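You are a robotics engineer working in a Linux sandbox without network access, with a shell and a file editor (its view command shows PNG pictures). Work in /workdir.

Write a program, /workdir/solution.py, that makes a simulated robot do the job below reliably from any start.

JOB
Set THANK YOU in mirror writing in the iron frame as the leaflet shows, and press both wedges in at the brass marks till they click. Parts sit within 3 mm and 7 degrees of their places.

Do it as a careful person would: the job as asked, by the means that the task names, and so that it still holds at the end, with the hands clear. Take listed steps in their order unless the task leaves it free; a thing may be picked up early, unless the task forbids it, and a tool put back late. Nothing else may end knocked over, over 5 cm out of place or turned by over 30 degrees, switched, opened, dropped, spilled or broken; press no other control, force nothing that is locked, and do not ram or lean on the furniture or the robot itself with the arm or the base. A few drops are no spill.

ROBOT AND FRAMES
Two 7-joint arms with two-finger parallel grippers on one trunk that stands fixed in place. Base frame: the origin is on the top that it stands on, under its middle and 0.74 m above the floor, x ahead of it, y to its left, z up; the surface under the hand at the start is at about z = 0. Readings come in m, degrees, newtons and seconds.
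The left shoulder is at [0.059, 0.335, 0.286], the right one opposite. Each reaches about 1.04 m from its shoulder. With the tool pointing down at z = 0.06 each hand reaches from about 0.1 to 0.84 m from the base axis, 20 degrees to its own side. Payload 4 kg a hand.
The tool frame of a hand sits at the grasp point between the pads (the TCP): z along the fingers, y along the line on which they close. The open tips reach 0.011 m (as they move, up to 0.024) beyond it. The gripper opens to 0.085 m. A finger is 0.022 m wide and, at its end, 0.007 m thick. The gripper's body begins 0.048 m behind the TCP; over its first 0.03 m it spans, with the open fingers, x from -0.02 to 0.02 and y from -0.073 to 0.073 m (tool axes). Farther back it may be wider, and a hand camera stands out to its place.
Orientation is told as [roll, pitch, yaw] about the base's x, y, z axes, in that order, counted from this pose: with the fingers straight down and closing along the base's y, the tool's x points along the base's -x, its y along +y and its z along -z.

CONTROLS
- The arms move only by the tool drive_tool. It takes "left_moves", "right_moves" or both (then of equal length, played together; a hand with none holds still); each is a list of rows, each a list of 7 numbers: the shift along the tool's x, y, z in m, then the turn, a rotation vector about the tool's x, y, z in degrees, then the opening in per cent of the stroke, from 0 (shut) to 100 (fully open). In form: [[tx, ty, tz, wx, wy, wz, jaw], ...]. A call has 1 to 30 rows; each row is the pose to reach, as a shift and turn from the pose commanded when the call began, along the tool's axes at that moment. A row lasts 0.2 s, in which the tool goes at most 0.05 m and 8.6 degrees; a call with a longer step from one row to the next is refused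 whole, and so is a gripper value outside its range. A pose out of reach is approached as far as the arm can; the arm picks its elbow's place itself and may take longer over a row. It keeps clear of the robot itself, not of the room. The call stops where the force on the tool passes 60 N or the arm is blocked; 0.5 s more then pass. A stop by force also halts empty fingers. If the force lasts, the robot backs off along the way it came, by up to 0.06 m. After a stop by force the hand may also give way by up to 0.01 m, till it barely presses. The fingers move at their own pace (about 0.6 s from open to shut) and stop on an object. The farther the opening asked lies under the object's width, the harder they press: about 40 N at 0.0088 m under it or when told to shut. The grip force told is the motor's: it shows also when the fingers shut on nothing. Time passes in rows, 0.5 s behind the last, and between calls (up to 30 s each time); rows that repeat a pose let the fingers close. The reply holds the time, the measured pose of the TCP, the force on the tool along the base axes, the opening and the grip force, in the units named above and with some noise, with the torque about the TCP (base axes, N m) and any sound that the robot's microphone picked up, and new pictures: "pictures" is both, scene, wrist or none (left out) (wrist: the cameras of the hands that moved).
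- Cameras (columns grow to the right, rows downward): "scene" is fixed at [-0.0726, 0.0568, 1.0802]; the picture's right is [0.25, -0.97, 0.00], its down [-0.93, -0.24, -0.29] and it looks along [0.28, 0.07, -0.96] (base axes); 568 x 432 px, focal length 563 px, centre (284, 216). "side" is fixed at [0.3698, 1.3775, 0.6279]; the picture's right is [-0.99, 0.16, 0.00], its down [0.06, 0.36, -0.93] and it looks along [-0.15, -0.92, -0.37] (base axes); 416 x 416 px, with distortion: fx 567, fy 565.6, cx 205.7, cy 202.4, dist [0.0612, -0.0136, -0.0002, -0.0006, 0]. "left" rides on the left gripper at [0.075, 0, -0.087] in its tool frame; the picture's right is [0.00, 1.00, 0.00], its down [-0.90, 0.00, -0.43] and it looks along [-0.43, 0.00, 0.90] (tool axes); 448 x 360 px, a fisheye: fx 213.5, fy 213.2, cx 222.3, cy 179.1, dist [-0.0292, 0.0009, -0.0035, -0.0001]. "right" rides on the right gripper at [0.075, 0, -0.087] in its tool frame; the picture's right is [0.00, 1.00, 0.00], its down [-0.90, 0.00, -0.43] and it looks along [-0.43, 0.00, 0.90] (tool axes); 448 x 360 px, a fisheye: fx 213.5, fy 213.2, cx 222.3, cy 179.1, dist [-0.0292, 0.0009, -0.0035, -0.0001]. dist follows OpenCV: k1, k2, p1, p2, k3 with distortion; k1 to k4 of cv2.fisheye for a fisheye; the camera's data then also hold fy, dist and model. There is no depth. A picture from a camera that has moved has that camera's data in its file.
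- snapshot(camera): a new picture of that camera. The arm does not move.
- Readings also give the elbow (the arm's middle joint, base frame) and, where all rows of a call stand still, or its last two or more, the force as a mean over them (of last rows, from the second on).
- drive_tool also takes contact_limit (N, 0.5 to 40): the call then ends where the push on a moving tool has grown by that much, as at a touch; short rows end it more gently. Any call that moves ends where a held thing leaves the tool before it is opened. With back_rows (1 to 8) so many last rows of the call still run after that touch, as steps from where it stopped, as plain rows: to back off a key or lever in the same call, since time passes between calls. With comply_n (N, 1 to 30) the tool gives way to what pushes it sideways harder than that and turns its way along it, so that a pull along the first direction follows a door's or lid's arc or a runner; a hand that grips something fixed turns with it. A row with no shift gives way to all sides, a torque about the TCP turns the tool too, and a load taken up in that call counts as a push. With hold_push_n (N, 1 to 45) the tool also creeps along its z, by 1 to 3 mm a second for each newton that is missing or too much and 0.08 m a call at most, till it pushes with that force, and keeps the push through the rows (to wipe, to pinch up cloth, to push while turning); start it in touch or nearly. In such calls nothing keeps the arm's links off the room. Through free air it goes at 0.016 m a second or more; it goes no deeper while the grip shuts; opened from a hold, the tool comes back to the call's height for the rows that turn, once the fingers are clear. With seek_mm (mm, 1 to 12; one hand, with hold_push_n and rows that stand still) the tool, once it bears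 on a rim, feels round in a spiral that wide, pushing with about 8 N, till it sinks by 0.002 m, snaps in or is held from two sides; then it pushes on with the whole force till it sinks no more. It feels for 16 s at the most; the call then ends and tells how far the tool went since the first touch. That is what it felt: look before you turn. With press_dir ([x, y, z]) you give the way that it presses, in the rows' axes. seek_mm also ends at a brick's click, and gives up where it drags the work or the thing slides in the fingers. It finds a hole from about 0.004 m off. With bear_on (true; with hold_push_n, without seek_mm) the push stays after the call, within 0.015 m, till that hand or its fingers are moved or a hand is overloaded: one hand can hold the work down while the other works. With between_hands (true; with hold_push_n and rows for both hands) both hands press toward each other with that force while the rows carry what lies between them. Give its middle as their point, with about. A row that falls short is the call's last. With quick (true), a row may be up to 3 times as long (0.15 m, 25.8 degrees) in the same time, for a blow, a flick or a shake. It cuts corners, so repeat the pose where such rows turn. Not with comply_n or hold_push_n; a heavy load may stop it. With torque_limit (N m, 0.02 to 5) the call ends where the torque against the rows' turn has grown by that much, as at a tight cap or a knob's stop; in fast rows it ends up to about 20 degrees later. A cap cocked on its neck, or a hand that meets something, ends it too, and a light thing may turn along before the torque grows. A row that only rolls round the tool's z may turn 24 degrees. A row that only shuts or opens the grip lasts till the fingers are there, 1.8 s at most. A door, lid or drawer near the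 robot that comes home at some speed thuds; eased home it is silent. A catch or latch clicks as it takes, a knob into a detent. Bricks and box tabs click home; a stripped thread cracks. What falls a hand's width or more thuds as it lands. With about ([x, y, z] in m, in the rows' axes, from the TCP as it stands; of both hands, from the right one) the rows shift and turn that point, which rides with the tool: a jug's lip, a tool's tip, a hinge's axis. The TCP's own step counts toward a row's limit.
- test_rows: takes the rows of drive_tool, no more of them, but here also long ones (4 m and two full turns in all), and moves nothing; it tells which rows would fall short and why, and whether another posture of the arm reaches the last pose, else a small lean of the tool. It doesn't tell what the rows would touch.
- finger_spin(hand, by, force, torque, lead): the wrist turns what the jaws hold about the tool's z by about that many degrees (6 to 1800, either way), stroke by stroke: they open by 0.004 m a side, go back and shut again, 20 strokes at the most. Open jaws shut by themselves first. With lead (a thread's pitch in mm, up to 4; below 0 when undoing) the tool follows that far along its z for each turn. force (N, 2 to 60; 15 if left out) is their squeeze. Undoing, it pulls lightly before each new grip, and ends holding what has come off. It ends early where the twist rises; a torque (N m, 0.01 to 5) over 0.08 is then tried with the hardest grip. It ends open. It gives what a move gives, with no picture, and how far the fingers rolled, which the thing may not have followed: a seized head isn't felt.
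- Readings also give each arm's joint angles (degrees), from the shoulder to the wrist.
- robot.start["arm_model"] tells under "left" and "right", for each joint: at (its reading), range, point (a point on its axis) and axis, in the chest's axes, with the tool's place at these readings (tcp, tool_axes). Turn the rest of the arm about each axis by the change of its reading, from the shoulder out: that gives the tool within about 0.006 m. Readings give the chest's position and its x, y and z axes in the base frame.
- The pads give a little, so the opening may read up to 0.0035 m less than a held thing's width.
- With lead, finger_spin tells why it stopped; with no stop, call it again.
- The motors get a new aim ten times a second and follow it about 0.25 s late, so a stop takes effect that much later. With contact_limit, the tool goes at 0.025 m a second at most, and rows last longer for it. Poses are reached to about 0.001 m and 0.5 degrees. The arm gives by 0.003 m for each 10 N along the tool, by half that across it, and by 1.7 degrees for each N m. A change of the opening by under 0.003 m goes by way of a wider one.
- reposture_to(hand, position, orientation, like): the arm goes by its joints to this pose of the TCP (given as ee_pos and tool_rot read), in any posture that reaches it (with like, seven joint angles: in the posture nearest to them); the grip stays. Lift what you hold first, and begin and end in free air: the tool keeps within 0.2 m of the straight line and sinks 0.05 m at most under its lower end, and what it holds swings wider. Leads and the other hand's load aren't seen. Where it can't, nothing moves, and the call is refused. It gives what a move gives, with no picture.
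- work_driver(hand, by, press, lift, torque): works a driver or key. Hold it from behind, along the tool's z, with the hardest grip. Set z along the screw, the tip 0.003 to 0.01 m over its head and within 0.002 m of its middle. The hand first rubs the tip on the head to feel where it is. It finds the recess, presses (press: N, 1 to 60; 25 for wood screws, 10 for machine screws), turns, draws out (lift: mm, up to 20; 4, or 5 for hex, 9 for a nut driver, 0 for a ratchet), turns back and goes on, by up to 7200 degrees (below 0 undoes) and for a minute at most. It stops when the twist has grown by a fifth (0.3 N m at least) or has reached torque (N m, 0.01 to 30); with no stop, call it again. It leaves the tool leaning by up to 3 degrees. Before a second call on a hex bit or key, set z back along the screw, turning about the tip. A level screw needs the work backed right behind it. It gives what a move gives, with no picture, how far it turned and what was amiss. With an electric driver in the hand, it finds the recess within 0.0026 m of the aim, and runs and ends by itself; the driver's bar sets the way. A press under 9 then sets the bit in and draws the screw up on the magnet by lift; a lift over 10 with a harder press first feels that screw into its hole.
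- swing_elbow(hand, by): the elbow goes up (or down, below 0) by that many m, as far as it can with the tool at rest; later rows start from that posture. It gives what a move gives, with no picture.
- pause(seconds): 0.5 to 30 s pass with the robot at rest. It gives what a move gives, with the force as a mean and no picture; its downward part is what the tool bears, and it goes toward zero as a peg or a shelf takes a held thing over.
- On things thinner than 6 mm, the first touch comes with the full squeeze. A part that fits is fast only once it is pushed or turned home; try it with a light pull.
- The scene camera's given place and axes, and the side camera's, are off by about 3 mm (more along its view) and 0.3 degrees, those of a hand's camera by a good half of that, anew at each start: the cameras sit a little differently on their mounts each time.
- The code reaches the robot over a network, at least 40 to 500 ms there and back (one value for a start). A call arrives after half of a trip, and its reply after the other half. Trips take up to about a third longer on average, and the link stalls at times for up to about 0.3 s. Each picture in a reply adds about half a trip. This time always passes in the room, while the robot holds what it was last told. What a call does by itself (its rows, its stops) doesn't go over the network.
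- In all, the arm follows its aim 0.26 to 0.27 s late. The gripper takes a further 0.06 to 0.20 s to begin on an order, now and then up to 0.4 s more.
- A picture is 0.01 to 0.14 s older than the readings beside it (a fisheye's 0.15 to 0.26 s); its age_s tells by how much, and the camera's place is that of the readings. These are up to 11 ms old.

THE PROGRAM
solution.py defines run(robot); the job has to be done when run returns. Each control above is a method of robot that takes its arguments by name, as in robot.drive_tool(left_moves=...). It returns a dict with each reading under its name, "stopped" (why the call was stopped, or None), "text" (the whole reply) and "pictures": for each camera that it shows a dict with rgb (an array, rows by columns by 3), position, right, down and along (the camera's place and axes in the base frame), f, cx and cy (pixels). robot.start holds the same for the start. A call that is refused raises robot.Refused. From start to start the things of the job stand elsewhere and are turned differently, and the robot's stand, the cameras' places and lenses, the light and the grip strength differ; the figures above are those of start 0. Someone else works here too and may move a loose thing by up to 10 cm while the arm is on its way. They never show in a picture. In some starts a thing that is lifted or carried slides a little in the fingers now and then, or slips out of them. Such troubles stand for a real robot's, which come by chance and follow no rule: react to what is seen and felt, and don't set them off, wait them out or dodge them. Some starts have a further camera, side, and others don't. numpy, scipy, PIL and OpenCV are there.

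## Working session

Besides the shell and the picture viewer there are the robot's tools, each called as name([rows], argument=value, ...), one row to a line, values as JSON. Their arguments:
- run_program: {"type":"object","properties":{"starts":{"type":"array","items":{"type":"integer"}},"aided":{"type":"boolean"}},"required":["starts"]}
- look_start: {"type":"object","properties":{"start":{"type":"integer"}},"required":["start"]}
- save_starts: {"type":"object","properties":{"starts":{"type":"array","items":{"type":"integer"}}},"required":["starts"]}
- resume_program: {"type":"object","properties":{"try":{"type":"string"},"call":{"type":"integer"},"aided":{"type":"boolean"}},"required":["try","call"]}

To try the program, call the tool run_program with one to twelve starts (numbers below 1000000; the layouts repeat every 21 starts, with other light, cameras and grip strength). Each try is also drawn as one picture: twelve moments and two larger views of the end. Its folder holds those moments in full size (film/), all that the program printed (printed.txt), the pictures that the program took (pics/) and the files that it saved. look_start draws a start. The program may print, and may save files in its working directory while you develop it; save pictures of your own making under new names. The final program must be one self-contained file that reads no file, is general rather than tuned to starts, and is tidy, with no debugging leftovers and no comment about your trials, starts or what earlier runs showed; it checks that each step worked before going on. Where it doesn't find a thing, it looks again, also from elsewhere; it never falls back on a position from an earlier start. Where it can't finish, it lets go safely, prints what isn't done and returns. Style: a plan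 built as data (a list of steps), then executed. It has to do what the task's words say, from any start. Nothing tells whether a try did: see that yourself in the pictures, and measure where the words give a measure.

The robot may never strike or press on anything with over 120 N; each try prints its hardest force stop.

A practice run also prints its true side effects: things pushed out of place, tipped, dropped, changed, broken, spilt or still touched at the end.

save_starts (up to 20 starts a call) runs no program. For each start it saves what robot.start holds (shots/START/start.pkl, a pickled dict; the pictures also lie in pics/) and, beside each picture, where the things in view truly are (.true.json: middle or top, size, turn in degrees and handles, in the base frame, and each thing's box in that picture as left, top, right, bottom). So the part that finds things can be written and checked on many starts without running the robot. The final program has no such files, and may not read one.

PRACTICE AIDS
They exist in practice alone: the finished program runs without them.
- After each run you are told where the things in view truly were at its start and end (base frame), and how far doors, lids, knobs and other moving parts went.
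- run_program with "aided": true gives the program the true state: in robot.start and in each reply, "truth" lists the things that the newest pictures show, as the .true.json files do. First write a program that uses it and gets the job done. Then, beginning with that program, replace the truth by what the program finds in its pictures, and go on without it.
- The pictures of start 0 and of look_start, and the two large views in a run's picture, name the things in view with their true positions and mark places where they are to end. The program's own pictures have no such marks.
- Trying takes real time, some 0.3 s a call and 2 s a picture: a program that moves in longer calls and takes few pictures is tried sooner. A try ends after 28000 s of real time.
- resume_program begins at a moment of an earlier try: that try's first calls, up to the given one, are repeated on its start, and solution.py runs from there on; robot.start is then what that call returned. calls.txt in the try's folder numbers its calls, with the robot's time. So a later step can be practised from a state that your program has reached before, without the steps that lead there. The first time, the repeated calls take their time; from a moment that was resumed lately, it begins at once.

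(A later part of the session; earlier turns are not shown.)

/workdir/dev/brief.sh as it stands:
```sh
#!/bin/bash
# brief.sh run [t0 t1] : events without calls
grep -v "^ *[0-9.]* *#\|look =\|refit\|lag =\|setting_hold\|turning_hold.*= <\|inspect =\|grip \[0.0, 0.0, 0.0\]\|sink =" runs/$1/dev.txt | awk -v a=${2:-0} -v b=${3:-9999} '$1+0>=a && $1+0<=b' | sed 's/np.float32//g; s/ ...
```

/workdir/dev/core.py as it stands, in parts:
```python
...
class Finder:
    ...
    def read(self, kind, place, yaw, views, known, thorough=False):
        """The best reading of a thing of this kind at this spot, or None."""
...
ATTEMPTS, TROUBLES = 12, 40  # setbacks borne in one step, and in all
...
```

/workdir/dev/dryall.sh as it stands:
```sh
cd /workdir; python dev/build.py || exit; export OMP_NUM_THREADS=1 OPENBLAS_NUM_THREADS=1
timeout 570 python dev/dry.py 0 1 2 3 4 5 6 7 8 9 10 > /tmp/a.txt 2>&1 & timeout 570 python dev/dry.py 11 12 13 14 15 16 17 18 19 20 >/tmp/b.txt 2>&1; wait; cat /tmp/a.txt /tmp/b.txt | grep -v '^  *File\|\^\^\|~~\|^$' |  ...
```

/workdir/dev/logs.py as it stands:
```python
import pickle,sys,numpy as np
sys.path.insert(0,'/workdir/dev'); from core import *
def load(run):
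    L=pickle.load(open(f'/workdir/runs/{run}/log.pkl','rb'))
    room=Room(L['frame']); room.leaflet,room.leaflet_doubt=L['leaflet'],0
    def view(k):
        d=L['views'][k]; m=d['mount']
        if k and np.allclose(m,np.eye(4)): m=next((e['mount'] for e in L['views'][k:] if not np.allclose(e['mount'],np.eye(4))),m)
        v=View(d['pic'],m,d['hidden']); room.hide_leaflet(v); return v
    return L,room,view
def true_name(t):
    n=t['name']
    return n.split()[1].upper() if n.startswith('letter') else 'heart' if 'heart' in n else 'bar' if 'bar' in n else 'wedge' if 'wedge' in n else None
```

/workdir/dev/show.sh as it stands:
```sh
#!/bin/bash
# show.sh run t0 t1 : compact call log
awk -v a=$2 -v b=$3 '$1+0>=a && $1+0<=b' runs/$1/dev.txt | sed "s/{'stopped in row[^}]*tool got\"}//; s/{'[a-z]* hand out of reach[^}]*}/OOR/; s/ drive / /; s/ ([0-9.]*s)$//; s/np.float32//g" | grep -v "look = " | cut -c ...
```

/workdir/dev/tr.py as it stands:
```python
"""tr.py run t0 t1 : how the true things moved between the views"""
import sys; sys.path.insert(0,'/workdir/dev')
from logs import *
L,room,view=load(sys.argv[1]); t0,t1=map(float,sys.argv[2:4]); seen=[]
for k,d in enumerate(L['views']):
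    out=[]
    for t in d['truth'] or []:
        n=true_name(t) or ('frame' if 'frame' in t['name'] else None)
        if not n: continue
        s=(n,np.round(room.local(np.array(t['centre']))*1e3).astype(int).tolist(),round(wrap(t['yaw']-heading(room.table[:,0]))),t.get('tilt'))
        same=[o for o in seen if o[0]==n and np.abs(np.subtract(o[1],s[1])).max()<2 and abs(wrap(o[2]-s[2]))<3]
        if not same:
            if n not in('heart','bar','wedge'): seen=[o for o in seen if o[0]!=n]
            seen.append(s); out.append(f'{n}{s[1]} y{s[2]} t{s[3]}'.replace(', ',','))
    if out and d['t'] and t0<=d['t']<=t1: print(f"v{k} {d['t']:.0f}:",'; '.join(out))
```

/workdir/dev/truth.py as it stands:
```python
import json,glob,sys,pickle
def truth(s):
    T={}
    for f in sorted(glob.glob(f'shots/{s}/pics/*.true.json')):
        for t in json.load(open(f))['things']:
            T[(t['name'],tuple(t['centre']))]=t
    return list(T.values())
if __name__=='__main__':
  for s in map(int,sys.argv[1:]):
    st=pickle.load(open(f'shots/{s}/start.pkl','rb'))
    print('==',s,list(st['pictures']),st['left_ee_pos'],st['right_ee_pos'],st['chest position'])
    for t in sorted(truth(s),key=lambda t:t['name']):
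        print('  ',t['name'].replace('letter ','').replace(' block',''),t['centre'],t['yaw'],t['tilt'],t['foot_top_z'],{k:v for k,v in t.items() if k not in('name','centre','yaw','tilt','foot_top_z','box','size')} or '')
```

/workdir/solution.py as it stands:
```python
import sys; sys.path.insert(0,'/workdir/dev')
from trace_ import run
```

```bash
cd /workdir && sed -i '79a\        reread=Finder.reread; seat=lambda s,shape,frame: Finder(room).seat(shape,frame)' dev/dry.py && bash dev/dryall.sh; awk 'length>120 {print FILENAME":"FNR": "$0}' src/*.py
```

```text
2254 lines
0 OK  14 sim 563 cpu 19 flips N H H T U bumps []
1 OK  15 sim 553 cpu 28 flips T U U heart heart bumps []
2 OK  15 sim 548 cpu 20 flips T T heart Y bar bumps []
3 OK  15 sim 563 cpu 24 flips A A O wedge wedge bumps []
4 OK  15 sim 555 cpu 23 flips H T U Y bar bumps []
5 OK  14 sim 619 cpu 30 flips K N A U O wedge wedge bumps []
6 OK  16 sim 576 cpu 20 flips K A T bar wedge wedge bumps []
7 OK  14 sim 551 cpu 20 flips N N T O heart bumps []
8 OK  15 sim 654 cpu 32 flips K N N U bar bar wedge wedge bumps []
9 OK  15 sim 479 cpu 15 flips bar heart bar bumps []
10 OK  14 sim 596 cpu 21 flips K K N U wedge bumps []
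11 OK  14 sim 609 cpu 16 flips K N N Y heart bar bumps []
12 OK  15 sim 540 cpu 19 flips K O heart heart bar bumps []
13 OK  14 sim 553 cpu 20 flips U O Y bar wedge bumps []
14 OK  15 sim 424 cpu 9 flips Y bumps []
15 OK  15 sim 560 cpu 22 flips K N heart U Y bumps []
16 OK  15 sim 479 cpu 13 flips N heart bar bumps []
17 OK  14 sim 488 cpu 15 flips U O wedge bumps []
18 OK  15 sim 509 cpu 23 flips K H H bar bumps []
19 OK  14 sim 624 cpu 23 flips N A U heart bar bar bar bumps []
20 OK  15 sim 547 cpu 15 flips T heart Y heart bar bumps []
```

run_program(starts=[82,84,85,86,87,88,89,90,91,92,93], aided=true)

```text
start 82: the program ran to its end; ended at 1274 s after 599 calls; force stops 0; side effects: none; picture: runs/030_start82/film.png
truly, at the start (base frame, m): letter t block middle [0.359, 0.213, 0.021], turned -54.0 degrees; letter h block middle [0.427, 0.308, 0.021], turned -146.0 degrees; letter a block middle [0.101, 0.101, 0.012], turned -4.0 degrees; letter n block middle [0.109, 0.04, 0.012], turned 166.0 degrees; letter k block middle [0.409, 0.202, 0.021], turned 78.0 degrees; spacing bar middle [0.342, 0.41, 0.006], turned -176.0 degrees; heart block middle [0.434, -0.109, 0.021], turned -52.0 degrees; letter y block middle [0.417, -0.039, 0.021], turned -68.0 degrees; letter o block middle [0.369, 0.348, 0.021], turned 68.0 degrees; letter u block middle [0.178, 0.194, 0.016], turned 61.0 degrees; heart block middle [0.184, 0.122, 0.018], turned -136.0 degrees; spacing bar middle [0.253, -0.005, 0.016], turned -170.0 degrees; brass wedge middle [0.425, 0.251, 0.023], turned 29.0 degrees; brass wedge middle [0.44, 0.113, 0.023], turned -9.0 degrees; type setting leaflet middle [0.575, 0.111, 0.133], turned -87.0 degrees; iron type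 frame middle [0.298, 0.109, 0.017], turned -90.0 degrees
truly, at the end (base frame, m): letter t block middle [0.328, 0.065, 0.026], turned -90.0 degrees; letter h block middle [0.328, 0.086, 0.026], turned 90.0 degrees; letter a block middle [0.328, 0.109, 0.026], turned -90.0 degrees; letter n block middle [0.328, 0.131, 0.026], turned 90.0 degrees; letter k block middle [0.328, 0.153, 0.026], turned -90.0 degrees; spacing bar middle [0.271, 0.109, 0.021], turned -90.0 degrees; heart block middle [0.291, 0.154, 0.026], turned -90.0 degrees; letter y block middle [0.291, 0.088, 0.026], turned -90.0 degrees; letter o block middle [0.291, 0.11, 0.026], turned -90.0 degrees; letter u block middle [0.291, 0.132, 0.026], turned -90.0 degrees; heart block middle [0.291, 0.066, 0.026], turned -90.0 degrees; spacing bar middle [0.309, 0.11, 0.021], turned -90.0 degrees; brass wedge middle [0.261, 0.081, 0.028], turned -90.0 degrees; brass wedge middle [0.261, 0.137, 0.028], turned 90.0 degrees
199 N at -22, 30 mm: the block has moved
217 N at -22, 30 mm: the block has moved
real 1368 views 99

start 84: the program ran to its end; ended at 974 s after 557 calls; force stops 0; side effects: none; picture: runs/030_start84/film.png
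truly, at the start (base frame, m): letter t block middle [0.13, 0.24, 0.012], turned 66.0 degrees; letter h block middle [0.458, 0.284, 0.011], turned -152.0 degrees; letter a block middle [0.245, 0.225, 0.021], turned 42.0 degrees; letter n block middle [0.176, 0.129, 0.015], turned -77.0 degrees; letter k block middle [0.115, 0.163, 0.012], turned 122.0 degrees; spacing bar middle [0.379, 0.349, 0.016], turned 7.0 degrees; heart block middle [0.4, -0.001, 0.021], turned -159.0 degrees; letter y block middle [0.204, -0.042, 0.021], turned 61.0 degrees; letter o block middle [0.389, 0.286, 0.021], turned 115.0 degrees; letter u block middle [0.212, 0.322, 0.021], turned -143.0 degrees; heart block middle [0.284, -0.161, 0.021], turned -156.0 degrees; spacing bar middle [0.42, -0.169, 0.016], turned 3.0 degrees; brass wedge middle [0.344, 0.218, 0.023], turned -162.0 degrees; brass wedge middle [0.393, 0.105, 0.023], turned -155.0 degrees; iron type frame middle [0.298, 0.109, 0.017], turned -90.0 degrees; type setting leaflet middle [0.573, 0.109, 0.133], turned -90.0 degrees
truly, at the end (base frame, m): letter t block middle [0.328, 0.065, 0.026], turned -90.0 degrees; letter h block middle [0.328, 0.086, 0.026], turned 90.0 degrees; letter a block middle [0.328, 0.109, 0.026], turned -90.0 degrees; letter n block middle [0.328, 0.131, 0.026], turned 90.0 degrees; letter k block middle [0.328, 0.153, 0.026], turned -90.0 degrees; spacing bar middle [0.309, 0.11, 0.021], turned 90.0 degrees; heart block middle [0.291, 0.154, 0.026], turned -90.0 degrees; letter y block middle [0.291, 0.088, 0.026], turned -90.0 degrees; letter o block middle [0.291, 0.111, 0.026], turned -90.0 degrees; letter u block middle [0.291, 0.132, 0.026], turned -90.0 degrees; heart block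 middle [0.291, 0.066, 0.026], turned -90.0 degrees; spacing bar middle [0.272, 0.109, 0.021], turned 90.0 degrees; brass wedge middle [0.261, 0.081, 0.028], turned 91.0 degrees; brass wedge middle [0.261, 0.137, 0.028], turned 90.0 degrees
323 H at 23, 30 mm: the block has slipped out of the fingers
744 Y at 21, -7 mm: the block has slipped out of the fingers
real 1114 views 90

start 85: the program ran to its end; ended at 846 s after 498 calls; force stops 0; side effects: none; picture: runs/030_start85/film.png
truly, at the start (base frame, m): letter t block middle [0.475, -0.122, 0.021], turned -158.0 degrees; letter h block middle [0.128, 0.05, 0.021], turned -167.0 degrees; letter a block middle [0.289, -0.272, 0.012], turned -23.0 degrees; letter n block middle [0.361, -0.256, 0.021], turned 49.0 degrees; letter k block middle [0.419, -0.304, 0.021], turned -164.0 degrees; spacing bar middle [0.255, 0.095, 0.016], turned -166.0 degrees; heart block middle [0.58, -0.179, 0.021], turned 150.0 degrees; letter y block middle [0.291, 0.014, 0.021], turned -83.0 degrees; letter o block middle [0.373, 0.038, 0.021], turned 156.0 degrees; letter u block middle [0.438, 0.014, 0.013], turned 120.0 degrees; heart block middle [0.49, -0.433, 0.011], turned -174.0 degrees; spacing bar middle [0.498, -0.215, 0.016], turned 119.0 degrees; brass wedge middle [0.378, -0.038, 0.023], turned 139.0 degrees; brass wedge middle [0.436, -0.101, 0.023], turned 20.0 degrees; type setting leaflet middle [0.557, 0.054, 0.133], turned -45.0 degrees; letter r block middle [0.473, -0.356, 0.021], turned -45.0 degrees
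truly, at the end (base frame, m): letter t block middle [0.398, -0.146, 0.026], turned -45.0 degrees; letter h block middle [0.383, -0.131, 0.026], turned 135.0 degrees; letter a block middle [0.367, -0.115, 0.026], turned -45.0 degrees; letter n block middle [0.351, -0.099, 0.026], turned -45.0 degrees; letter k block middle [0.335, -0.084, 0.026], turned -45.0 degrees; spacing bar middle [0.328, -0.155, 0.021], turned -45.0 degrees; heart block middle [0.309, -0.11, 0.026], turned -45.0 degrees; letter y block middle [0.355, -0.156, 0.026], turned -45.0 degrees; letter o block middle [0.34, -0.14, 0.026], turned 135.0 degrees; letter u block middle [0.324, -0.125, 0.026], turned -45.0 degrees; heart block middle [0.372, -0.172, 0.026], turned -45.0 degrees; spacing bar middle [0.353, -0.128, 0.021], turned -45.0 degrees; brass wedge middle [0.299, -0.142, 0.028], turned -45.0 degrees; brass wedge middle [0.339, -0.182, 0.028], turned -45.0 degrees
166 N at -22, 30 mm: the fingers shut to 0 mm on the block
177 N at -22, 30 mm: the block is not as it was seen
real 1014 views 85

start 86: the program ran to its end; ended at 914 s after 519 calls; force stops 0; side effects: none; picture: runs/030_start86/film.png
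truly, at the start (base frame, m): letter t block middle [0.385, 0.061, 0.01], turned 71.0 degrees; letter h block middle [0.432, -0.05, 0.021], turned -69.0 degrees; letter a block middle [0.216, -0.23, 0.012], turned 64.0 degrees; letter n block middle [0.463, -0.17, 0.021], turned 13.0 degrees; letter k block middle [0.167, -0.038, 0.021], turned 128.0 degrees; spacing bar middle [0.187, 0.12, 0.015], turned 0.0 degrees; heart block middle [0.61, -0.265, 0.021], turned 28.0 degrees; letter y block middle [0.192, -0.299, 0.012], turned -132.0 degrees; letter o block middle [0.305, 0.057, 0.021], turned 33.0 degrees; letter u block middle [0.245, 0.013, 0.021], turned 121.0 degrees; heart block middle [0.246, -0.18, 0.021], turned 113.0 degrees; spacing bar middle [0.289, -0.302, 0.007], turned 136.0 degrees; brass wedge middle [0.301, -0.037, 0.023], turned 111.0 degrees; brass wedge middle [0.44, -0.103, 0.023], turned 162.0 degrees; letter r block middle [0.473, -0.356, 0.021], turned -45.0 degrees; type setting leaflet middle [0.556, 0.05, 0.133], turned -45.0 degrees
truly, at the end (base frame, m): letter t block middle [0.398, -0.146, 0.026], turned -45.0 degrees; letter h block middle [0.383, -0.131, 0.026], turned 135.0 degrees; letter a block middle [0.367, -0.115, 0.026], turned -45.0 degrees; letter n block middle [0.351, -0.099, 0.026], turned -45.0 degrees; letter k block middle [0.335, -0.084, 0.026], turned -45.0 degrees; spacing bar middle [0.327, -0.154, 0.021], turned 135.0 degrees; heart block middle [0.371, -0.172, 0.026], turned -45.0 degrees; letter y block middle [0.355, -0.156, 0.026], turned -45.0 degrees; letter o block middle [0.339, -0.14, 0.026], turned -45.0 degrees; letter u block middle [0.324, -0.125, 0.026], turned -45.0 degrees; heart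 block middle [0.309, -0.11, 0.026], turned -45.0 degrees; spacing bar middle [0.353, -0.127, 0.021], turned -45.0 degrees; brass wedge middle [0.299, -0.142, 0.028], turned -45.0 degrees; brass wedge middle [0.339, -0.182, 0.028], turned -45.0 degrees
real 1078 views 85

start 87: the program ran to its end; ended at 1210 s after 567 calls; force stops 0; side effects: none; picture: runs/030_start87/film.png
truly, at the start (base frame, m): letter t block middle [0.12, -0.139, 0.012], turned 3.0 degrees; letter h block middle [0.205, -0.205, 0.012], turned -135.0 degrees; letter a block middle [0.427, 0.011, 0.012], turned 60.0 degrees; letter n block middle [0.254, -0.252, 0.012], turned 94.0 degrees; letter k block middle [0.46, -0.166, 0.021], turned 149.0 degrees; spacing bar middle [0.295, 0.1, 0.016], turned -23.0 degrees; heart block middle [0.617, -0.274, 0.021], turned 152.0 degrees; letter y block middle [0.281, -0.022, 0.021], turned 24.0 degrees; letter o block middle [0.098, -0.091, 0.012], turned -20.0 degrees; letter u block middle [0.211, 0.126, 0.021], turned 143.0 degrees; heart block middle [0.498, -0.229, 0.021], turned 121.0 degrees; spacing bar middle [0.35, -0.409, 0.007], turned 48.0 degrees; brass wedge middle [0.373, -0.024, 0.023], turned -63.0 degrees; brass wedge middle [0.53, -0.081, 0.005], turned 129.0 degrees; type setting leaflet middle [0.545, 0.063, 0.133], turned -45.0 degrees; letter r block middle [0.473, -0.356, 0.021], turned -45.0 degrees
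truly, at the end (base frame, m): letter t block middle [0.398, -0.146, 0.026], turned -45.0 degrees; letter h block middle [0.383, -0.131, 0.026], turned 135.0 degrees; letter a block middle [0.367, -0.115, 0.026], turned -45.0 degrees; letter n block middle [0.351, -0.1, 0.026], turned 135.0 degrees; letter k block middle [0.335, -0.084, 0.026], turned -45.0 degrees; spacing bar middle [0.353, -0.128, 0.021], turned 135.0 degrees; heart block middle [0.372, -0.172, 0.026], turned -45.0 degrees; letter y block middle [0.355, -0.156, 0.026], turned -45.0 degrees; letter o block middle [0.339, -0.14, 0.026], turned -45.0 degrees; letter u block middle [0.324, -0.125, 0.026], turned -45.0 degrees; heart block middle [0.309, -0.11, 0.026], turned -45.0 degrees; spacing bar middle [0.328, -0.155, 0.021], turned -45.0 degrees; brass wedge middle [0.299, -0.143, 0.028], turned 135.0 degrees; brass wedge middle [0.339, -0.182, 0.028], turned -45.0 degrees
real 1340 views 96

start 88: the program ran to its end; ended at 1432 s after 841 calls; force stops 0; side effects: none; picture: runs/030_start88/film.png
truly, at the start (base frame, m): letter t block middle [0.202, -0.177, 0.013], turned 107.0 degrees; letter h block middle [0.275, -0.251, 0.011], turned 31.0 degrees; letter a block middle [0.385, -0.367, 0.012], turned 45.0 degrees; letter n block middle [0.492, -0.184, 0.021], turned -105.0 degrees; letter k block middle [0.126, -0.011, 0.021], turned -10.0 degrees; spacing bar middle [0.063, -0.089, 0.007], turned 36.0 degrees; heart block middle [0.199, -0.233, 0.012], turned -60.0 degrees; letter y block middle [0.228, -0.283, 0.012], turned -170.0 degrees; letter o block middle [0.26, -0.088, 0.021], turned 160.0 degrees; letter u block middle [0.172, -0.137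, 0.013], turned 148.0 degrees; heart block middle [0.43, -0.31, 0.021], turned 171.0 degrees; spacing bar middle [0.6, -0.268, 0.016], turned -94.0 degrees; brass wedge middle [0.325, 0.006, 0.023], turned -129.0 degrees; brass wedge middle [0.397, -0.073, 0.023], turned -10.0 degrees; type setting leaflet middle [0.552, 0.036, 0.133], turned -47.0 degrees; iron type frame middle [0.346, -0.136, 0.017], turned -45.0 degrees
truly, at the end (base frame, m): letter t block middle [0.398, -0.146, 0.026], turned -45.0 degrees; letter h block middle [0.383, -0.131, 0.026], turned -45.0 degrees; letter a block middle [0.367, -0.115, 0.026], turned -45.0 degrees; letter n block middle [0.351, -0.099, 0.026], turned 135.0 degrees; letter k block middle [0.336, -0.084, 0.026], turned -45.0 degrees; spacing bar middle [0.328, -0.155, 0.021], turned -45.0 degrees; heart block middle [0.309, -0.11, 0.026], turned -45.0 degrees; letter y block middle [0.355, -0.156, 0.026], turned -45.0 degrees; letter o block middle [0.339, -0.14, 0.026], turned 135.0 degrees; letter u block middle [0.324, -0.125, 0.026], turned -45.0 degrees; heart block middle [0.372, -0.172, 0.026], turned -45.0 degrees; spacing bar middle [0.353, -0.127, 0.021], turned -45.0 degrees; brass wedge middle [0.339, -0.182, 0.028], turned 135.0 degrees; brass wedge middle [0.3, -0.142, 0.028], turned 135.0 degrees
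204 A at 0, 30 mm: the fingers shut to 0 mm on the block
213 A at 0, 30 mm: the block is not as it was seen
532 bar at 0, 11 mm: the fingers shut to 0 mm on the bar
626 heart at -44, -7 mm: the block has slipped out of the fingers
891 heart at 44, -7 mm: the block has slipped out of the fingers
920 heart at 44, -7 mm: the block has slipped out of the fingers
954 heart at 44, -7 mm: the heart has been knocked out of its place
1175 bar at 0, -26 mm: the bar has slipped out of the fingers
real 1664 views 143

start 89: the program ran to its end; ended at 1348 s after 712 calls; force stops 0; side effects: none; picture: runs/030_start89/film.png
truly, at the start (base frame, m): letter t block middle [0.403, 0.285, 0.021], turned 145.0 degrees; letter h block middle [0.14, 0.124, 0.012], turned 101.0 degrees; letter a block middle [0.139, -0.028, 0.012], turned 175.0 degrees; letter n block middle [0.158, 0.055, 0.012], turned 124.0 degrees; letter k block middle [0.194, 0.356, 0.021], turned -35.0 degrees; spacing bar middle [0.279, 0.287, 0.016], turned 25.0 degrees; heart block middle [0.194, 0.145, 0.021], turned 135.0 degrees; letter y block middle [0.423, -0.041, 0.021], turned 127.0 degrees; letter o block middle [0.456, 0.319, 0.016], turned 96.0 degrees; letter u block middle [0.312, 0.42, 0.013], turned 168.0 degrees; heart block middle [0.194, -0.058, 0.021], turned -166.0 degrees; spacing bar middle [0.269, -0.277, 0.007], turned 119.0 degrees; brass wedge middle [0.331, 0.225, 0.023], turned 107.0 degrees; brass wedge middle [0.458, 0.096, 0.005], turned 90.0 degrees; iron type frame middle [0.298, 0.109, 0.017], turned -90.0 degrees; type setting leaflet middle [0.586, 0.135, 0.133], turned -90.0 degrees
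truly, at the end (base frame, m): letter t block middle [0.328, 0.065, 0.026], turned -90.0 degrees; letter h block middle [0.328, 0.086, 0.026], turned -90.0 degrees; letter a block middle [0.328, 0.109, 0.026], turned -90.0 degrees; letter n block middle [0.328, 0.131, 0.026], turned -90.0 degrees; letter k block middle [0.328, 0.153, 0.026], turned -90.0 degrees; spacing bar middle [0.309, 0.11, 0.021], turned -90.0 degrees; heart block middle [0.291, 0.066, 0.026], turned -90.0 degrees; letter y block middle [0.291, 0.089, 0.026], turned -90.0 degrees; letter o block middle [0.291, 0.111, 0.026], turned -90.0 degrees; letter u block middle [0.291, 0.132, 0.026], turned -90.0 degrees; heart block middle [0.291, 0.154, 0.026], turned -90.0 degrees; spacing bar middle [0.272, 0.109, 0.021], turned -90.0 degrees; brass wedge middle [0.261, 0.137, 0.028], turned -90.0 degrees; brass wedge middle [0.261, 0.081, 0.028], turned 90.0 degrees
215 N at -22, 30 mm: the block has slipped out of the fingers
755 Y at 21, -7 mm: the Y met something on its way down
986 wedge at -28, -37 mm: the wedge does not go into the gap
1218 wedge at 28, -37 mm: the wedge has slipped out of the fingers
real 1478 views 119

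start 90: the program ran to its end; ended at 967 s after 597 calls; force stops 0; side effects: none; picture: runs/030_start90/film.png
truly, at the start (base frame, m): letter t block middle [0.278, 0.253, 0.021], turned -7.0 degrees; letter h block middle [0.205, 0.23, 0.021], turned -64.0 degrees; letter a block middle [0.461, -0.039, 0.013], turned -88.0 degrees; letter n block middle [0.395, -0.196, 0.012], turned -107.0 degrees; letter k block middle [0.135, 0.254, 0.012], turned -78.0 degrees; spacing bar middle [0.167, 0.029, 0.013], turned -161.0 degrees; heart block middle [0.311, -0.212, 0.012], turned -147.0 degrees; letter y block middle [0.39, 0.145, 0.021], turned 166.0 degrees; letter o block middle [0.345, 0.363, 0.021], turned 162.0 degrees; letter u block middle [0.132, 0.202, 0.012], turned 147.0 degrees; heart block middle [0.274, 0.211, 0.021], turned -62.0 degrees; spacing bar middle [0.143, -0.082, 0.007], turned -132.0 degrees; brass wedge middle [0.458, 0.176, 0.005], turned -88.0 degrees; brass wedge middle [0.433, 0.031, 0.023], turned -179.0 degrees; type setting leaflet middle [0.573, 0.109, 0.133], turned -90.0 degrees; letter r block middle [0.233, -0.136, 0.021], turned -90.0 degrees
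truly, at the end (base frame, m): letter t block middle [0.328, 0.065, 0.026], turned -90.0 degrees; letter h block middle [0.328, 0.086, 0.026], turned 90.0 degrees; letter a block middle [0.328, 0.109, 0.026], turned -90.0 degrees; letter n block middle [0.328, 0.131, 0.026], turned 90.0 degrees; letter k block middle [0.328, 0.153, 0.026], turned -90.0 degrees; spacing bar middle [0.272, 0.109, 0.021], turned -90.0 degrees; heart block middle [0.291, 0.066, 0.026], turned -90.0 degrees; letter y block middle [0.291, 0.089, 0.026], turned -90.0 degrees; letter o block middle [0.291, 0.111, 0.026], turned 90.0 degrees; letter u block middle [0.291, 0.132, 0.026], turned -90.0 degrees; heart block middle [0.291, 0.154, 0.026], turned -90.0 degrees; spacing bar middle [0.309, 0.11, 0.021], turned 90.0 degrees; brass wedge middle [0.261, 0.082, 0.028], turned 90.0 degrees; brass wedge middle [0.261, 0.138, 0.028], turned 89.0 degrees
real 1132 views 98

start 91: the program ran to its end; ended at 1134 s after 701 calls; force stops 0; side effects: none; picture: runs/030_start91/film.png
truly, at the start (base frame, m): letter t block middle [0.117, 0.017, 0.021], turned -48.0 degrees; letter h block middle [0.206, 0.068, 0.021], turned -15.0 degrees; letter a block middle [0.472, -0.222, 0.021], turned 21.0 degrees; letter n block middle [0.221, -0.192, 0.011], turned -81.0 degrees; letter k block middle [0.253, -0.27, 0.012], turned -117.0 degrees; spacing bar middle [0.289, 0.026, 0.016], turned 168.0 degrees; heart block middle [0.28, -0.235, 0.017], turned 165.0 degrees; letter y block middle [0.586, -0.274, 0.021], turned 23.0 degrees; letter o block middle [0.093, -0.12, 0.012], turned 88.0 degrees; letter u block middle [0.192, -0.253, 0.012], turned 142.0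 degrees; heart block middle [0.264, -0.079, 0.021], turned 57.0 degrees; spacing bar middle [0.565, -0.162, 0.016], turned 125.0 degrees; brass wedge middle [0.516, -0.084, 0.014], turned 134.0 degrees; brass wedge middle [0.462, -0.174, 0.023], turned -93.0 degrees; type setting leaflet middle [0.561, 0.049, 0.133], turned -45.0 degrees; letter r block middle [0.473, -0.356, 0.021], turned -45.0 degrees
truly, at the end (base frame, m): letter t block middle [0.398, -0.146, 0.026], turned -45.0 degrees; letter h block middle [0.383, -0.131, 0.026], turned -45.0 degrees; letter a block middle [0.367, -0.115, 0.026], turned -45.0 degrees; letter n block middle [0.351, -0.099, 0.026], turned -45.0 degrees; letter k block middle [0.336, -0.084, 0.026], turned -45.0 degrees; spacing bar middle [0.353, -0.128, 0.021], turned -45.0 degrees; heart block middle [0.371, -0.172, 0.026], turned -45.0 degrees; letter y block middle [0.355, -0.156, 0.026], turned -45.0 degrees; letter o block middle [0.339, -0.14, 0.026], turned -45.0 degrees; letter u block middle [0.324, -0.125, 0.026], turned -45.0 degrees; heart block middle [0.309, -0.11, 0.026], turned -45.0 degrees; spacing bar middle [0.327, -0.154, 0.021], turned -45.0 degrees; brass wedge middle [0.339, -0.182, 0.028], turned -45.0 degrees; brass wedge middle [0.299, -0.143, 0.028], turned 135.0 degrees
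665 O at -1, -7 mm: the block has slipped out of the fingers
728 O at -1, -7 mm: the block is not as it was seen
791 O at -1, -7 mm: the block has moved
845 O at -1, -7 mm: the block has slipped out of the fingers
real 1352 views 124

start 92: the program ran to its end; ended at 1099 s after 624 calls; force stops 0; side effects: none; picture: runs/030_start92/film.png
truly, at the start (base frame, m): letter t block middle [0.501, -0.136, 0.021], turned 158.0 degrees; letter h block middle [0.409, -0.073, 0.021], turned 114.0 degrees; letter a block middle [0.308, 0.088, 0.021], turned -6.0 degrees; letter n block middle [0.644, -0.187, 0.011], turned 172.0 degrees; letter k block middle [0.206, -0.364, 0.012], turned -172.0 degrees; spacing bar middle [0.188, -0.156, 0.006], turned -31.0 degrees; heart block middle [0.569, -0.317, 0.021], turned 168.0 degrees; letter y block middle [0.389, -0.325, 0.021], turned -39.0 degrees; letter o block middle [0.532, -0.219, 0.021], turned -100.0 degrees; letter u block middle [0.107, -0.043, 0.021], turned -153.0 degrees; heart block middle [0.282, -0.285, 0.012], turned -161.0 degrees; spacing bar middle [0.457, -0.219, 0.016], turned -144.0 degrees; brass wedge middle [0.442, -0.004, 0.005], turned 123.0 degrees; brass wedge middle [0.512, -0.076, 0.014], turned -36.0 degrees; type setting leaflet middle [0.54, 0.058, 0.133], turned -45.0 degrees; letter r block middle [0.473, -0.356, 0.021], turned -45.0 degrees
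truly, at the end (base frame, m): letter t block middle [0.398, -0.146, 0.026], turned -45.0 degrees; letter h block middle [0.383, -0.131, 0.026], turned -45.0 degrees; letter a block middle [0.367, -0.115, 0.026], turned -45.0 degrees; letter n block middle [0.351, -0.099, 0.026], turned 135.0 degrees; letter k block middle [0.336, -0.084, 0.026], turned -45.0 degrees; spacing bar middle [0.328, -0.155, 0.021], turned 135.0 degrees; heart block middle [0.372, -0.172, 0.026], turned -45.0 degrees; letter y block middle [0.355, -0.156, 0.026], turned -45.0 degrees; letter o block middle [0.339, -0.14, 0.026], turned 135.0 degrees; letter u block middle [0.324, -0.125, 0.026], turned -45.0 degrees; heart block middle [0.309, -0.11, 0.026], turned -45.0 degrees; spacing bar middle [0.353, -0.128, 0.021], turned -45.0 degrees; brass wedge middle [0.339, -0.182, 0.028], turned -45.0 degrees; brass wedge middle [0.299, -0.142, 0.028], turned 134.0 degrees
real 1257 views 106

start 93: the program ran to its end; ended at 880 s after 491 calls; force stops 0; side effects: none; picture: runs/030_start93/film.png
truly, at the start (base frame, m): letter t block middle [0.21, -0.138, 0.021], turned 23.0 degrees; letter h block middle [0.283, -0.242, 0.012], turned 52.0 degrees; letter a block middle [0.525, -0.139, 0.021], turned 162.0 degrees; letter n block middle [0.416, -0.276, 0.021], turned -24.0 degrees; letter k block middle [0.457, -0.235, 0.021], turned 45.0 degrees; spacing bar middle [0.41, 0.012, 0.014], turned -55.0 degrees; heart block middle [0.482, -0.117, 0.021], turned 164.0 degrees; letter y block middle [0.583, -0.17, 0.021], turned 163.0 degrees; letter o block middle [0.276, -0.066, 0.021], turned 102.0 degrees; letter u block middle [0.168, -0.235,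 0.012], turned -36.0 degrees; heart block middle [0.279, -0.383, 0.012], turned -8.0 degrees; spacing bar middle [0.605, -0.308, 0.014], turned -98.0 degrees; brass wedge middle [0.311, -0.017, 0.023], turned 16.0 degrees; brass wedge middle [0.409, -0.081, 0.023], turned 146.0 degrees; type setting leaflet middle [0.54, 0.058, 0.133], turned -45.0 degrees; letter r block middle [0.473, -0.356, 0.021], turned -45.0 degrees
truly, at the end (base frame, m): letter t block middle [0.398, -0.147, 0.026], turned -45.0 degrees; letter h block middle [0.383, -0.131, 0.026], turned 135.0 degrees; letter a block middle [0.367, -0.115, 0.026], turned -45.0 degrees; letter n block middle [0.351, -0.1, 0.026], turned -45.0 degrees; letter k block middle [0.335, -0.084, 0.026], turned -45.0 degrees; spacing bar middle [0.353, -0.128, 0.021], turned 135.0 degrees; heart block middle [0.309, -0.11, 0.026], turned -45.0 degrees; letter y block middle [0.355, -0.156, 0.026], turned -45.0 degrees; letter o block middle [0.339, -0.14, 0.026], turned -45.0 degrees; letter u block middle [0.324, -0.125, 0.026], turned -45.0 degrees; heart block middle [0.371, -0.172, 0.026], turned -45.0 degrees; spacing bar middle [0.327, -0.155, 0.021], turned -45.0 degrees; brass wedge middle [0.339, -0.182, 0.028], turned -45.0 degrees; brass wedge middle [0.299, -0.143, 0.028], turned -45.0 degrees
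real 1038 views 81
```

```bash
cd /workdir
cp dev/core.py dev/fallback_030.py; bash dev/brief.sh 030_start82 900 1130 190 | grep -v "read\|locate" | head -20; echo; bash dev/brief.sh 030_start89 715 830 190 | grep -v locate; echo;  bash dev/brief.sh 030_start89 935 1060 190 | grep -v locate
```

```text
 912.3 > take <bar [-300.8, 44.2, 6.0] yaw-86.6 t90 m0.06 l0.50> <left w14 g6 a[-0.0, -1.0, 0.0] p[0.0, 28.0, 0.0] ->[-135.0, 55.0, 15.0]>
 939.0 > put_down [-135.0, 55.0, 15.0]
 954.9   let_go = <bar [-134.2, 55.1, 15.0] yaw-150.0 t90 m0.00 l0.00>
 958.6 > inspect <bar [-134.2, 55.1, 15.0] yaw-150.0 t90 m0.00 l0.00>
 971.5 > take <bar [-133.7, 55.7, 15.0] yaw-150.3 t90 m0.06 l0.60> <left w14 g6 a[0.5, -0.87, 0.0] p[-13.0, 23.0, 0.0] ->[135.0, 55.0, 63.5]>
 993.5 > put_down [135.0, 55.0, 63.5]
1015.6   let_go = <bar [135.8, 54.5, 64.8] yaw60.0 t90 m0.00 l0.00>
1019.1 > inspect <bar [135.8, 54.5, 64.8] yaw60.0 t90 m0.00 l0.00>
1037.7 > take <bar [135.4, 53.9, 63.5] yaw-30.1 t90 m0.05 l65.57> <left w12 g6 a[0.87, 0.0, -0.5] p[-8.0, 0.0, 16.0] ->[135.0, 70.0, 16.0]>
1060.7 > put_down [135.0, 70.0, 16.0]
1077.8   let_go = <bar [135.6, 69.2, 18.2] yaw150.3 t0 m0.00 l0.00>
1080.9 > take <bar [136.0, 68.1, 16.0] yaw150.6 t0 m0.03 l2.74> <left w12 g6 a[-0.1, 0.0, -0.99] p[43.0, 0.0, 25.0] ->[-0.7, -25.4, 21.0]>
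1121.2   let_go = <bar [1.3, -25.4, 31.3] yaw0.0 t5 m0.00 l0.00>

 721.9   let_go = <O [0.6, -7.7, 25.6] yaw-0.1 t0 m0.00 l0.00>
 724.9 > carry_out Y at 21, -7 mm
 724.9 > take <Y [150.1, 124.7, 20.5] yaw-142.8 t0 m0.15 l0.80> <left w25 g6 a[0.0, 0.0, -1.0] p[4.0, 0.0, 29.0] ->[20.2, -7.3, 25.5]>
 732.4   read block  [12, 13, 14, 15, 65] <Y [150.0, 125.0, 20.5] yaw-142.7 t0 m0.12 l1.17>
 755.1 !! Y at 21, -7 mm: the Y met something on its way down
 755.1 > recover
 758.1 > put_down [135.0, -5.0, 20.5]
 763.0   grip [-1.1, 0.0, 4.7] [-0.0, 1.7, -0.0]
 773.9   let_go = <Y [136.2, -4.9, 20.5] yaw-15.0 t0 m0.00 l0.00>
 776.7   read block  [68] <Y [135.6, -4.6, 20.5] yaw-16.0 t0 m0.06 l3.21>
 776.7 > carry_out Y at 21, -7 mm
 781.4   misplaced = []
 781.4 > take <Y [135.6, -4.6, 20.5] yaw-16.0 t0 m0.06 l3.21> <left w25 g6 a[0.0, 0.0, -1.0] p[4.0, 0.0, 29.0] ->[20.4, -7.2, 25.5]>
 786.8   read block  [68, 70] <Y [135.7, -4.6, 20.5] yaw-15.4 t0 m0.06 l3.91>
 813.4   let_go = <Y [23.6, -6.9, 25.7] yaw-0.0 t0 m0.00 l0.00>
 816.4 > carry_out heart at 44, -7 mm
 816.4 > take <heart [-36.3, -103.7, 20.5] yaw-135.1 t0 m0.06 l3.25> <right w25 g6 a[0.0, 0.0, -1.0] p[4.0, 0.0, 29.0] ->[42.9, -7.2, 25.5]>
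 816.4 > park left

 940.1   touch 0.04 -0.0333 0.028 6 = 0.03818
 952.0   touch 0.04 -0.0333 0.028 6 = 0.02758
 956.7 > carry_out wedge at -28, -37 mm
 956.7 > take <wedge [-116.3, 32.9, 23.0] yaw-162.8 t0 m0.06 l2.74> <left w9 g6 a[0.0, 0.0, -1.0] p[0.0, 0.0, 29.0] ->[-28.4, -36.6, 28.0]>
 961.0   read wedge  [12, 13, 14, 15, 81] <wedge [-116.3, 33.1, 23.0] yaw-162.6 t0 m0.06 l2.21>
 986.0 !! wedge at -28, -37 mm: the wedge does not go into the gap
 986.0 > recover
 988.7 > put_down [135.0, -5.0, 23.0]
1003.6   let_go = <wedge [135.1, -5.1, 22.9] yaw-74.5 t0 m0.00 l0.00>
1006.6   read wedge  [84] <wedge [136.4, -4.3, 23.0] yaw-75.1 t0 m0.05 l0.44>
1006.6 > carry_out wedge at -28, -37 mm
1011.5   misplaced = []
1011.5 > inspect <wedge [135.1, -5.1, 22.9] yaw-74.5 t0 m0.00 l0.00>
1020.7   read wedge thorough [86, 87] <wedge [136.0, -4.1, 23.0] yaw-74.8 t0 m0.07 l0.73>
1020.7 > take <wedge [136.0, -4.1, 23.0] yaw-74.8 t0 m0.07 l0.73> <left w9 g6 a[0.0, 0.0, -1.0] p[0.0, 0.0, 29.0] ->[-28.3, -36.5, 28.0]>
1050.4   let_go = <wedge [-28.9, -37.1, 28.0] yaw0.1 t0 m0.00 l0.00>
1058.0   touch -0.0277 -0.037 0.042 8 = 0.04178
```

```bash
cd /workdir && bash dev/show.sh 030_start89 735 757 170; python dev/tr.py 030_start89 720 780 | cut -c1-220; echo; bash dev/show.sh 030_start89 965 988 170; python dev/tr.py 030_start89 940 1020 | cut -c1-220
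```

```text
 736.7     #382 l n5 c4 [147.6, 123.2, 54.9] w36.8 F[0.4, 0.8, -0.5]   q[23,52,-40,90,40,53,-23]
 738.1     #383 l n3 c4 [146.5, 123.0, 50.0] w36.8 F[0.4, -0.3, 1.0]   q[23,52,-40,90,40,53,-23]
 739.6     #384 l n1 c [146.5, 123.0, 50.1] w24.7 F[-0.3, -0.0, 0.2]   q[23,52,-40,90,40,53,-23]
 741.4     #385 l n4 c [146.2, 123.2, 104.9] w24.7 F[0.1, -0.8, -0.5]   q[21,48,-43,87,36,59,-20]
 741.4   lag = [3.148 1.202]
 743.6     #386 swing l n0 c [146.2, 123.1, 104.7] w24.7 F[-0.1, -0.6, 0.0]  OOR q[38,41,-12,88,10,52,0]
 748.9     #387 l n22 c [24.0, -7.5, 95.0] w24.7 F[0.4, -0.4, 0.4]   q[67,25,27,125,-20,34,-115]
 750.3   grip [0.0, 0.0, 0.0] [0.0, 0.0, 0.0]
 752.2     #390 l n2 c [30.9, -11.4, 83.7] w24.7 F[0.9, 0.7, 0.0]   q[67,27,26,125,-21,33,-116]
 755.1     #391 l n9 c3 [30.6, -11.0, 59.1] w20.9 F[-0.2, 0.3, 0.7] TOUCH 9   q[65,30,23,126,-25,28,-113]
 755.1 !! Y at 21, -7 mm: the Y met something on its way down
 755.1 > recover
v64 725: O[1,-7,26] y0 t0
v66 750: Y[21,-7,66] y0 t1
v67 763: Y[135,-6,61] y-15 t0
v68 777: Y[136,-5,21] y-15 t0

 966.1     #506 l n6 c4 [-116.4, 33.5, 58.0] w20.9 F[-0.9, 0.2, -0.1]   q[50,30,39,135,-42,27,-84]
 967.6     #507 l n3 c4 [-116.9, 33.2, 52.5] w20.9 F[-0.4, 0.4, -0.4]   q[48,30,36,136,-44,26,-81]
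 969.1     #508 l n1 c [-116.8, 33.1, 52.7] w8.9 F[0.2, 0.2, 0.7]   q[48,30,36,136,-44,26,-81]
 970.8     #509 l n4 c [-117.0, 32.2, 107.1] w8.9 F[-0.1, -0.2, 0.1]   q[59,22,49,133,-30,36,-94]
 972.3     #510 swing l n0 c [-117.2, 32.4, 107.0] w8.9 F[0.0, -0.2, -0.5]  OOR q[53,20,41,133,-25,34,-100]
 979.1     #511 l n29 c [-27.2, -36.5, 97.0] w8.9 F[0.4, -0.7, -1.3]   q[31,20,-15,133,11,28,35]
 980.4   grip [0.0, 0.0, 0.0] [0.0, 0.0, 0.0]
 980.4   lag = [0.6306 2.599]
 982.4     #514 l n2 c [-29.2, -38.9, 87.0] w8.9 F[-0.8, -0.1, -0.2]   q[32,21,-15,134,12,26,34]
 984.2     #515 l n5 c3 [-29.0, -37.3, 71.8] w8.9 F[0.6, 0.9, -0.4]   q[33,24,-13,135,14,22,32]
 986.0     #516 l n16 c8 [-28.7, -37.1, 71.6] w8.9 F[-0.5, -0.5, 1.1] TOUCH 4   q[33,24,-13,135,14,22,32]
 986.0   sink = 13.9
 986.0 !! wedge at -28, -37 mm: the wedge does not go into the gap
 986.0 > recover
v80 957: bar[0,-28,21] y2 t0
v82 980: wedge[-27,-36,68] y0 t1
v83 994: wedge[135,-5,68] y-75 t0
v84 1007: wedge[136,-4,23] y-75 t0
```

```bash
cd /workdir && python dev/build.py final && cp solution.py dev/final_031.py && python -c "import ast;ast.parse(open('solution.py').read())" && grep -n "open(\|pickle\|truth\|import \|print(" solution.py; grep -n -i "#.*\(trial\|run \|runs\|layout\|debug\|todo\)" solution.py; python -m pyflakes solution.py 2>&1 | head; grep -n "#" solution.py | grep -v "# ----" | cut -c1-170
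```

```text
2254 lines
7:import copy
8:import itertools
9:from dataclasses import dataclass, field, replace
11:import cv2
12:import numpy as np
13:from scipy import ndimage
14:from scipy.optimize import least_squares
15:from scipy.spatial.transform import Rotation
2224:                print(f"{self.plan[len(self.done)]}: {trouble}")
2236:            print(f"not seen in its place: {self.plan[k]}")
2246:                print(trouble)
2248:            print(f"not done: {step}")
python3.13: No module named pyflakes
96:RELIEF = 2.0 * MM  # how far a letter stands out of its block
98:# Warmth and greenness of each material over its brightness, and how far the light may shift them.
159:# Width of each block in mm and the outline of its sign as it prints, in hundredths of the sign's size.
204:FINE = 3  # shapes are drawn this much finer than the picture
432:# The iron frame's own axes: x to the right as seen from the brass marks, y away from them, z up from the table.
439:FAR = 0.03  # gaps wider than this are not told apart
708:ELBOW, WANDER = 0.09, 0.9 * MM  # the elbow's radius, and the most that it strays for each degree that the joints turn
709:STROKE, EMPTY = 85 * MM, 4 * MM  # the widest opening, and one in which there can be no part
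789:        self.twist = 15.0  # of the upper arm, as little as it could last be made
963:PALE = 0.65  # a strength of colour between those of the wedges' wooden holders and of brass
966:# The ways in which a thing can rest: a turn from upright, how unlikely it is, and the headings to try.
993:    misfit: float = 0.0  # the share of its colour in the pictures that its shape leaves unexplained
994:    flat: bool = True  # it rests on one face
995:    lead: float = 0.0  # how much worse the next best reading of the pictures is
997:    studied: bool = False  # it has been looked at closely from several sides
1281:PAD = np.array([11, 37]) * MM  # half the width of a finger's pad, and its length
1282:REACHES = np.r_[-5:1:2, 1:13, 14:40:2] * MM  # how far the fingertips may go down along a part
1290:    tool: np.ndarray  # the tool's pose in the part's axes
1292:    gap: float  # between each open finger and the part
1294:    skew: float = 0.0  # where room is short, the hand comes rolled by this angle and the part settles between the pads
1440:        self.outlines = {arm: arm.outline() for arm in self.arms}  # where each arm waits while the other works
1866:ROWS = (("K", "N", "A", "H", "T"), ("heart", "U", "O", "Y", "heart"))  # from the left, seen from the brass marks
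1867:ATTEMPTS, TROUBLES = 12, 40  # setbacks borne in one step, and in all
1868:PICTURE_ERRORS = (ValueError, LookupError, cv2.error)  # what a useless picture can raise
1869:NUDGE = 2.0  # a push from the side, in N, that leaves the frame where it is
1878:    depth: float  # how far down from its top the fingers may hold it
1879:    action: str  # how it is put in
1880:    finish: str = ""  # how it is pressed home
1905:        self.done = []  # the parts that are set, in the plan's order
1906:        self.disturbed = False  # something may have knocked them
1907:        self.lost = None  # where the hand was when a part slipped out, until that has been looked for
```

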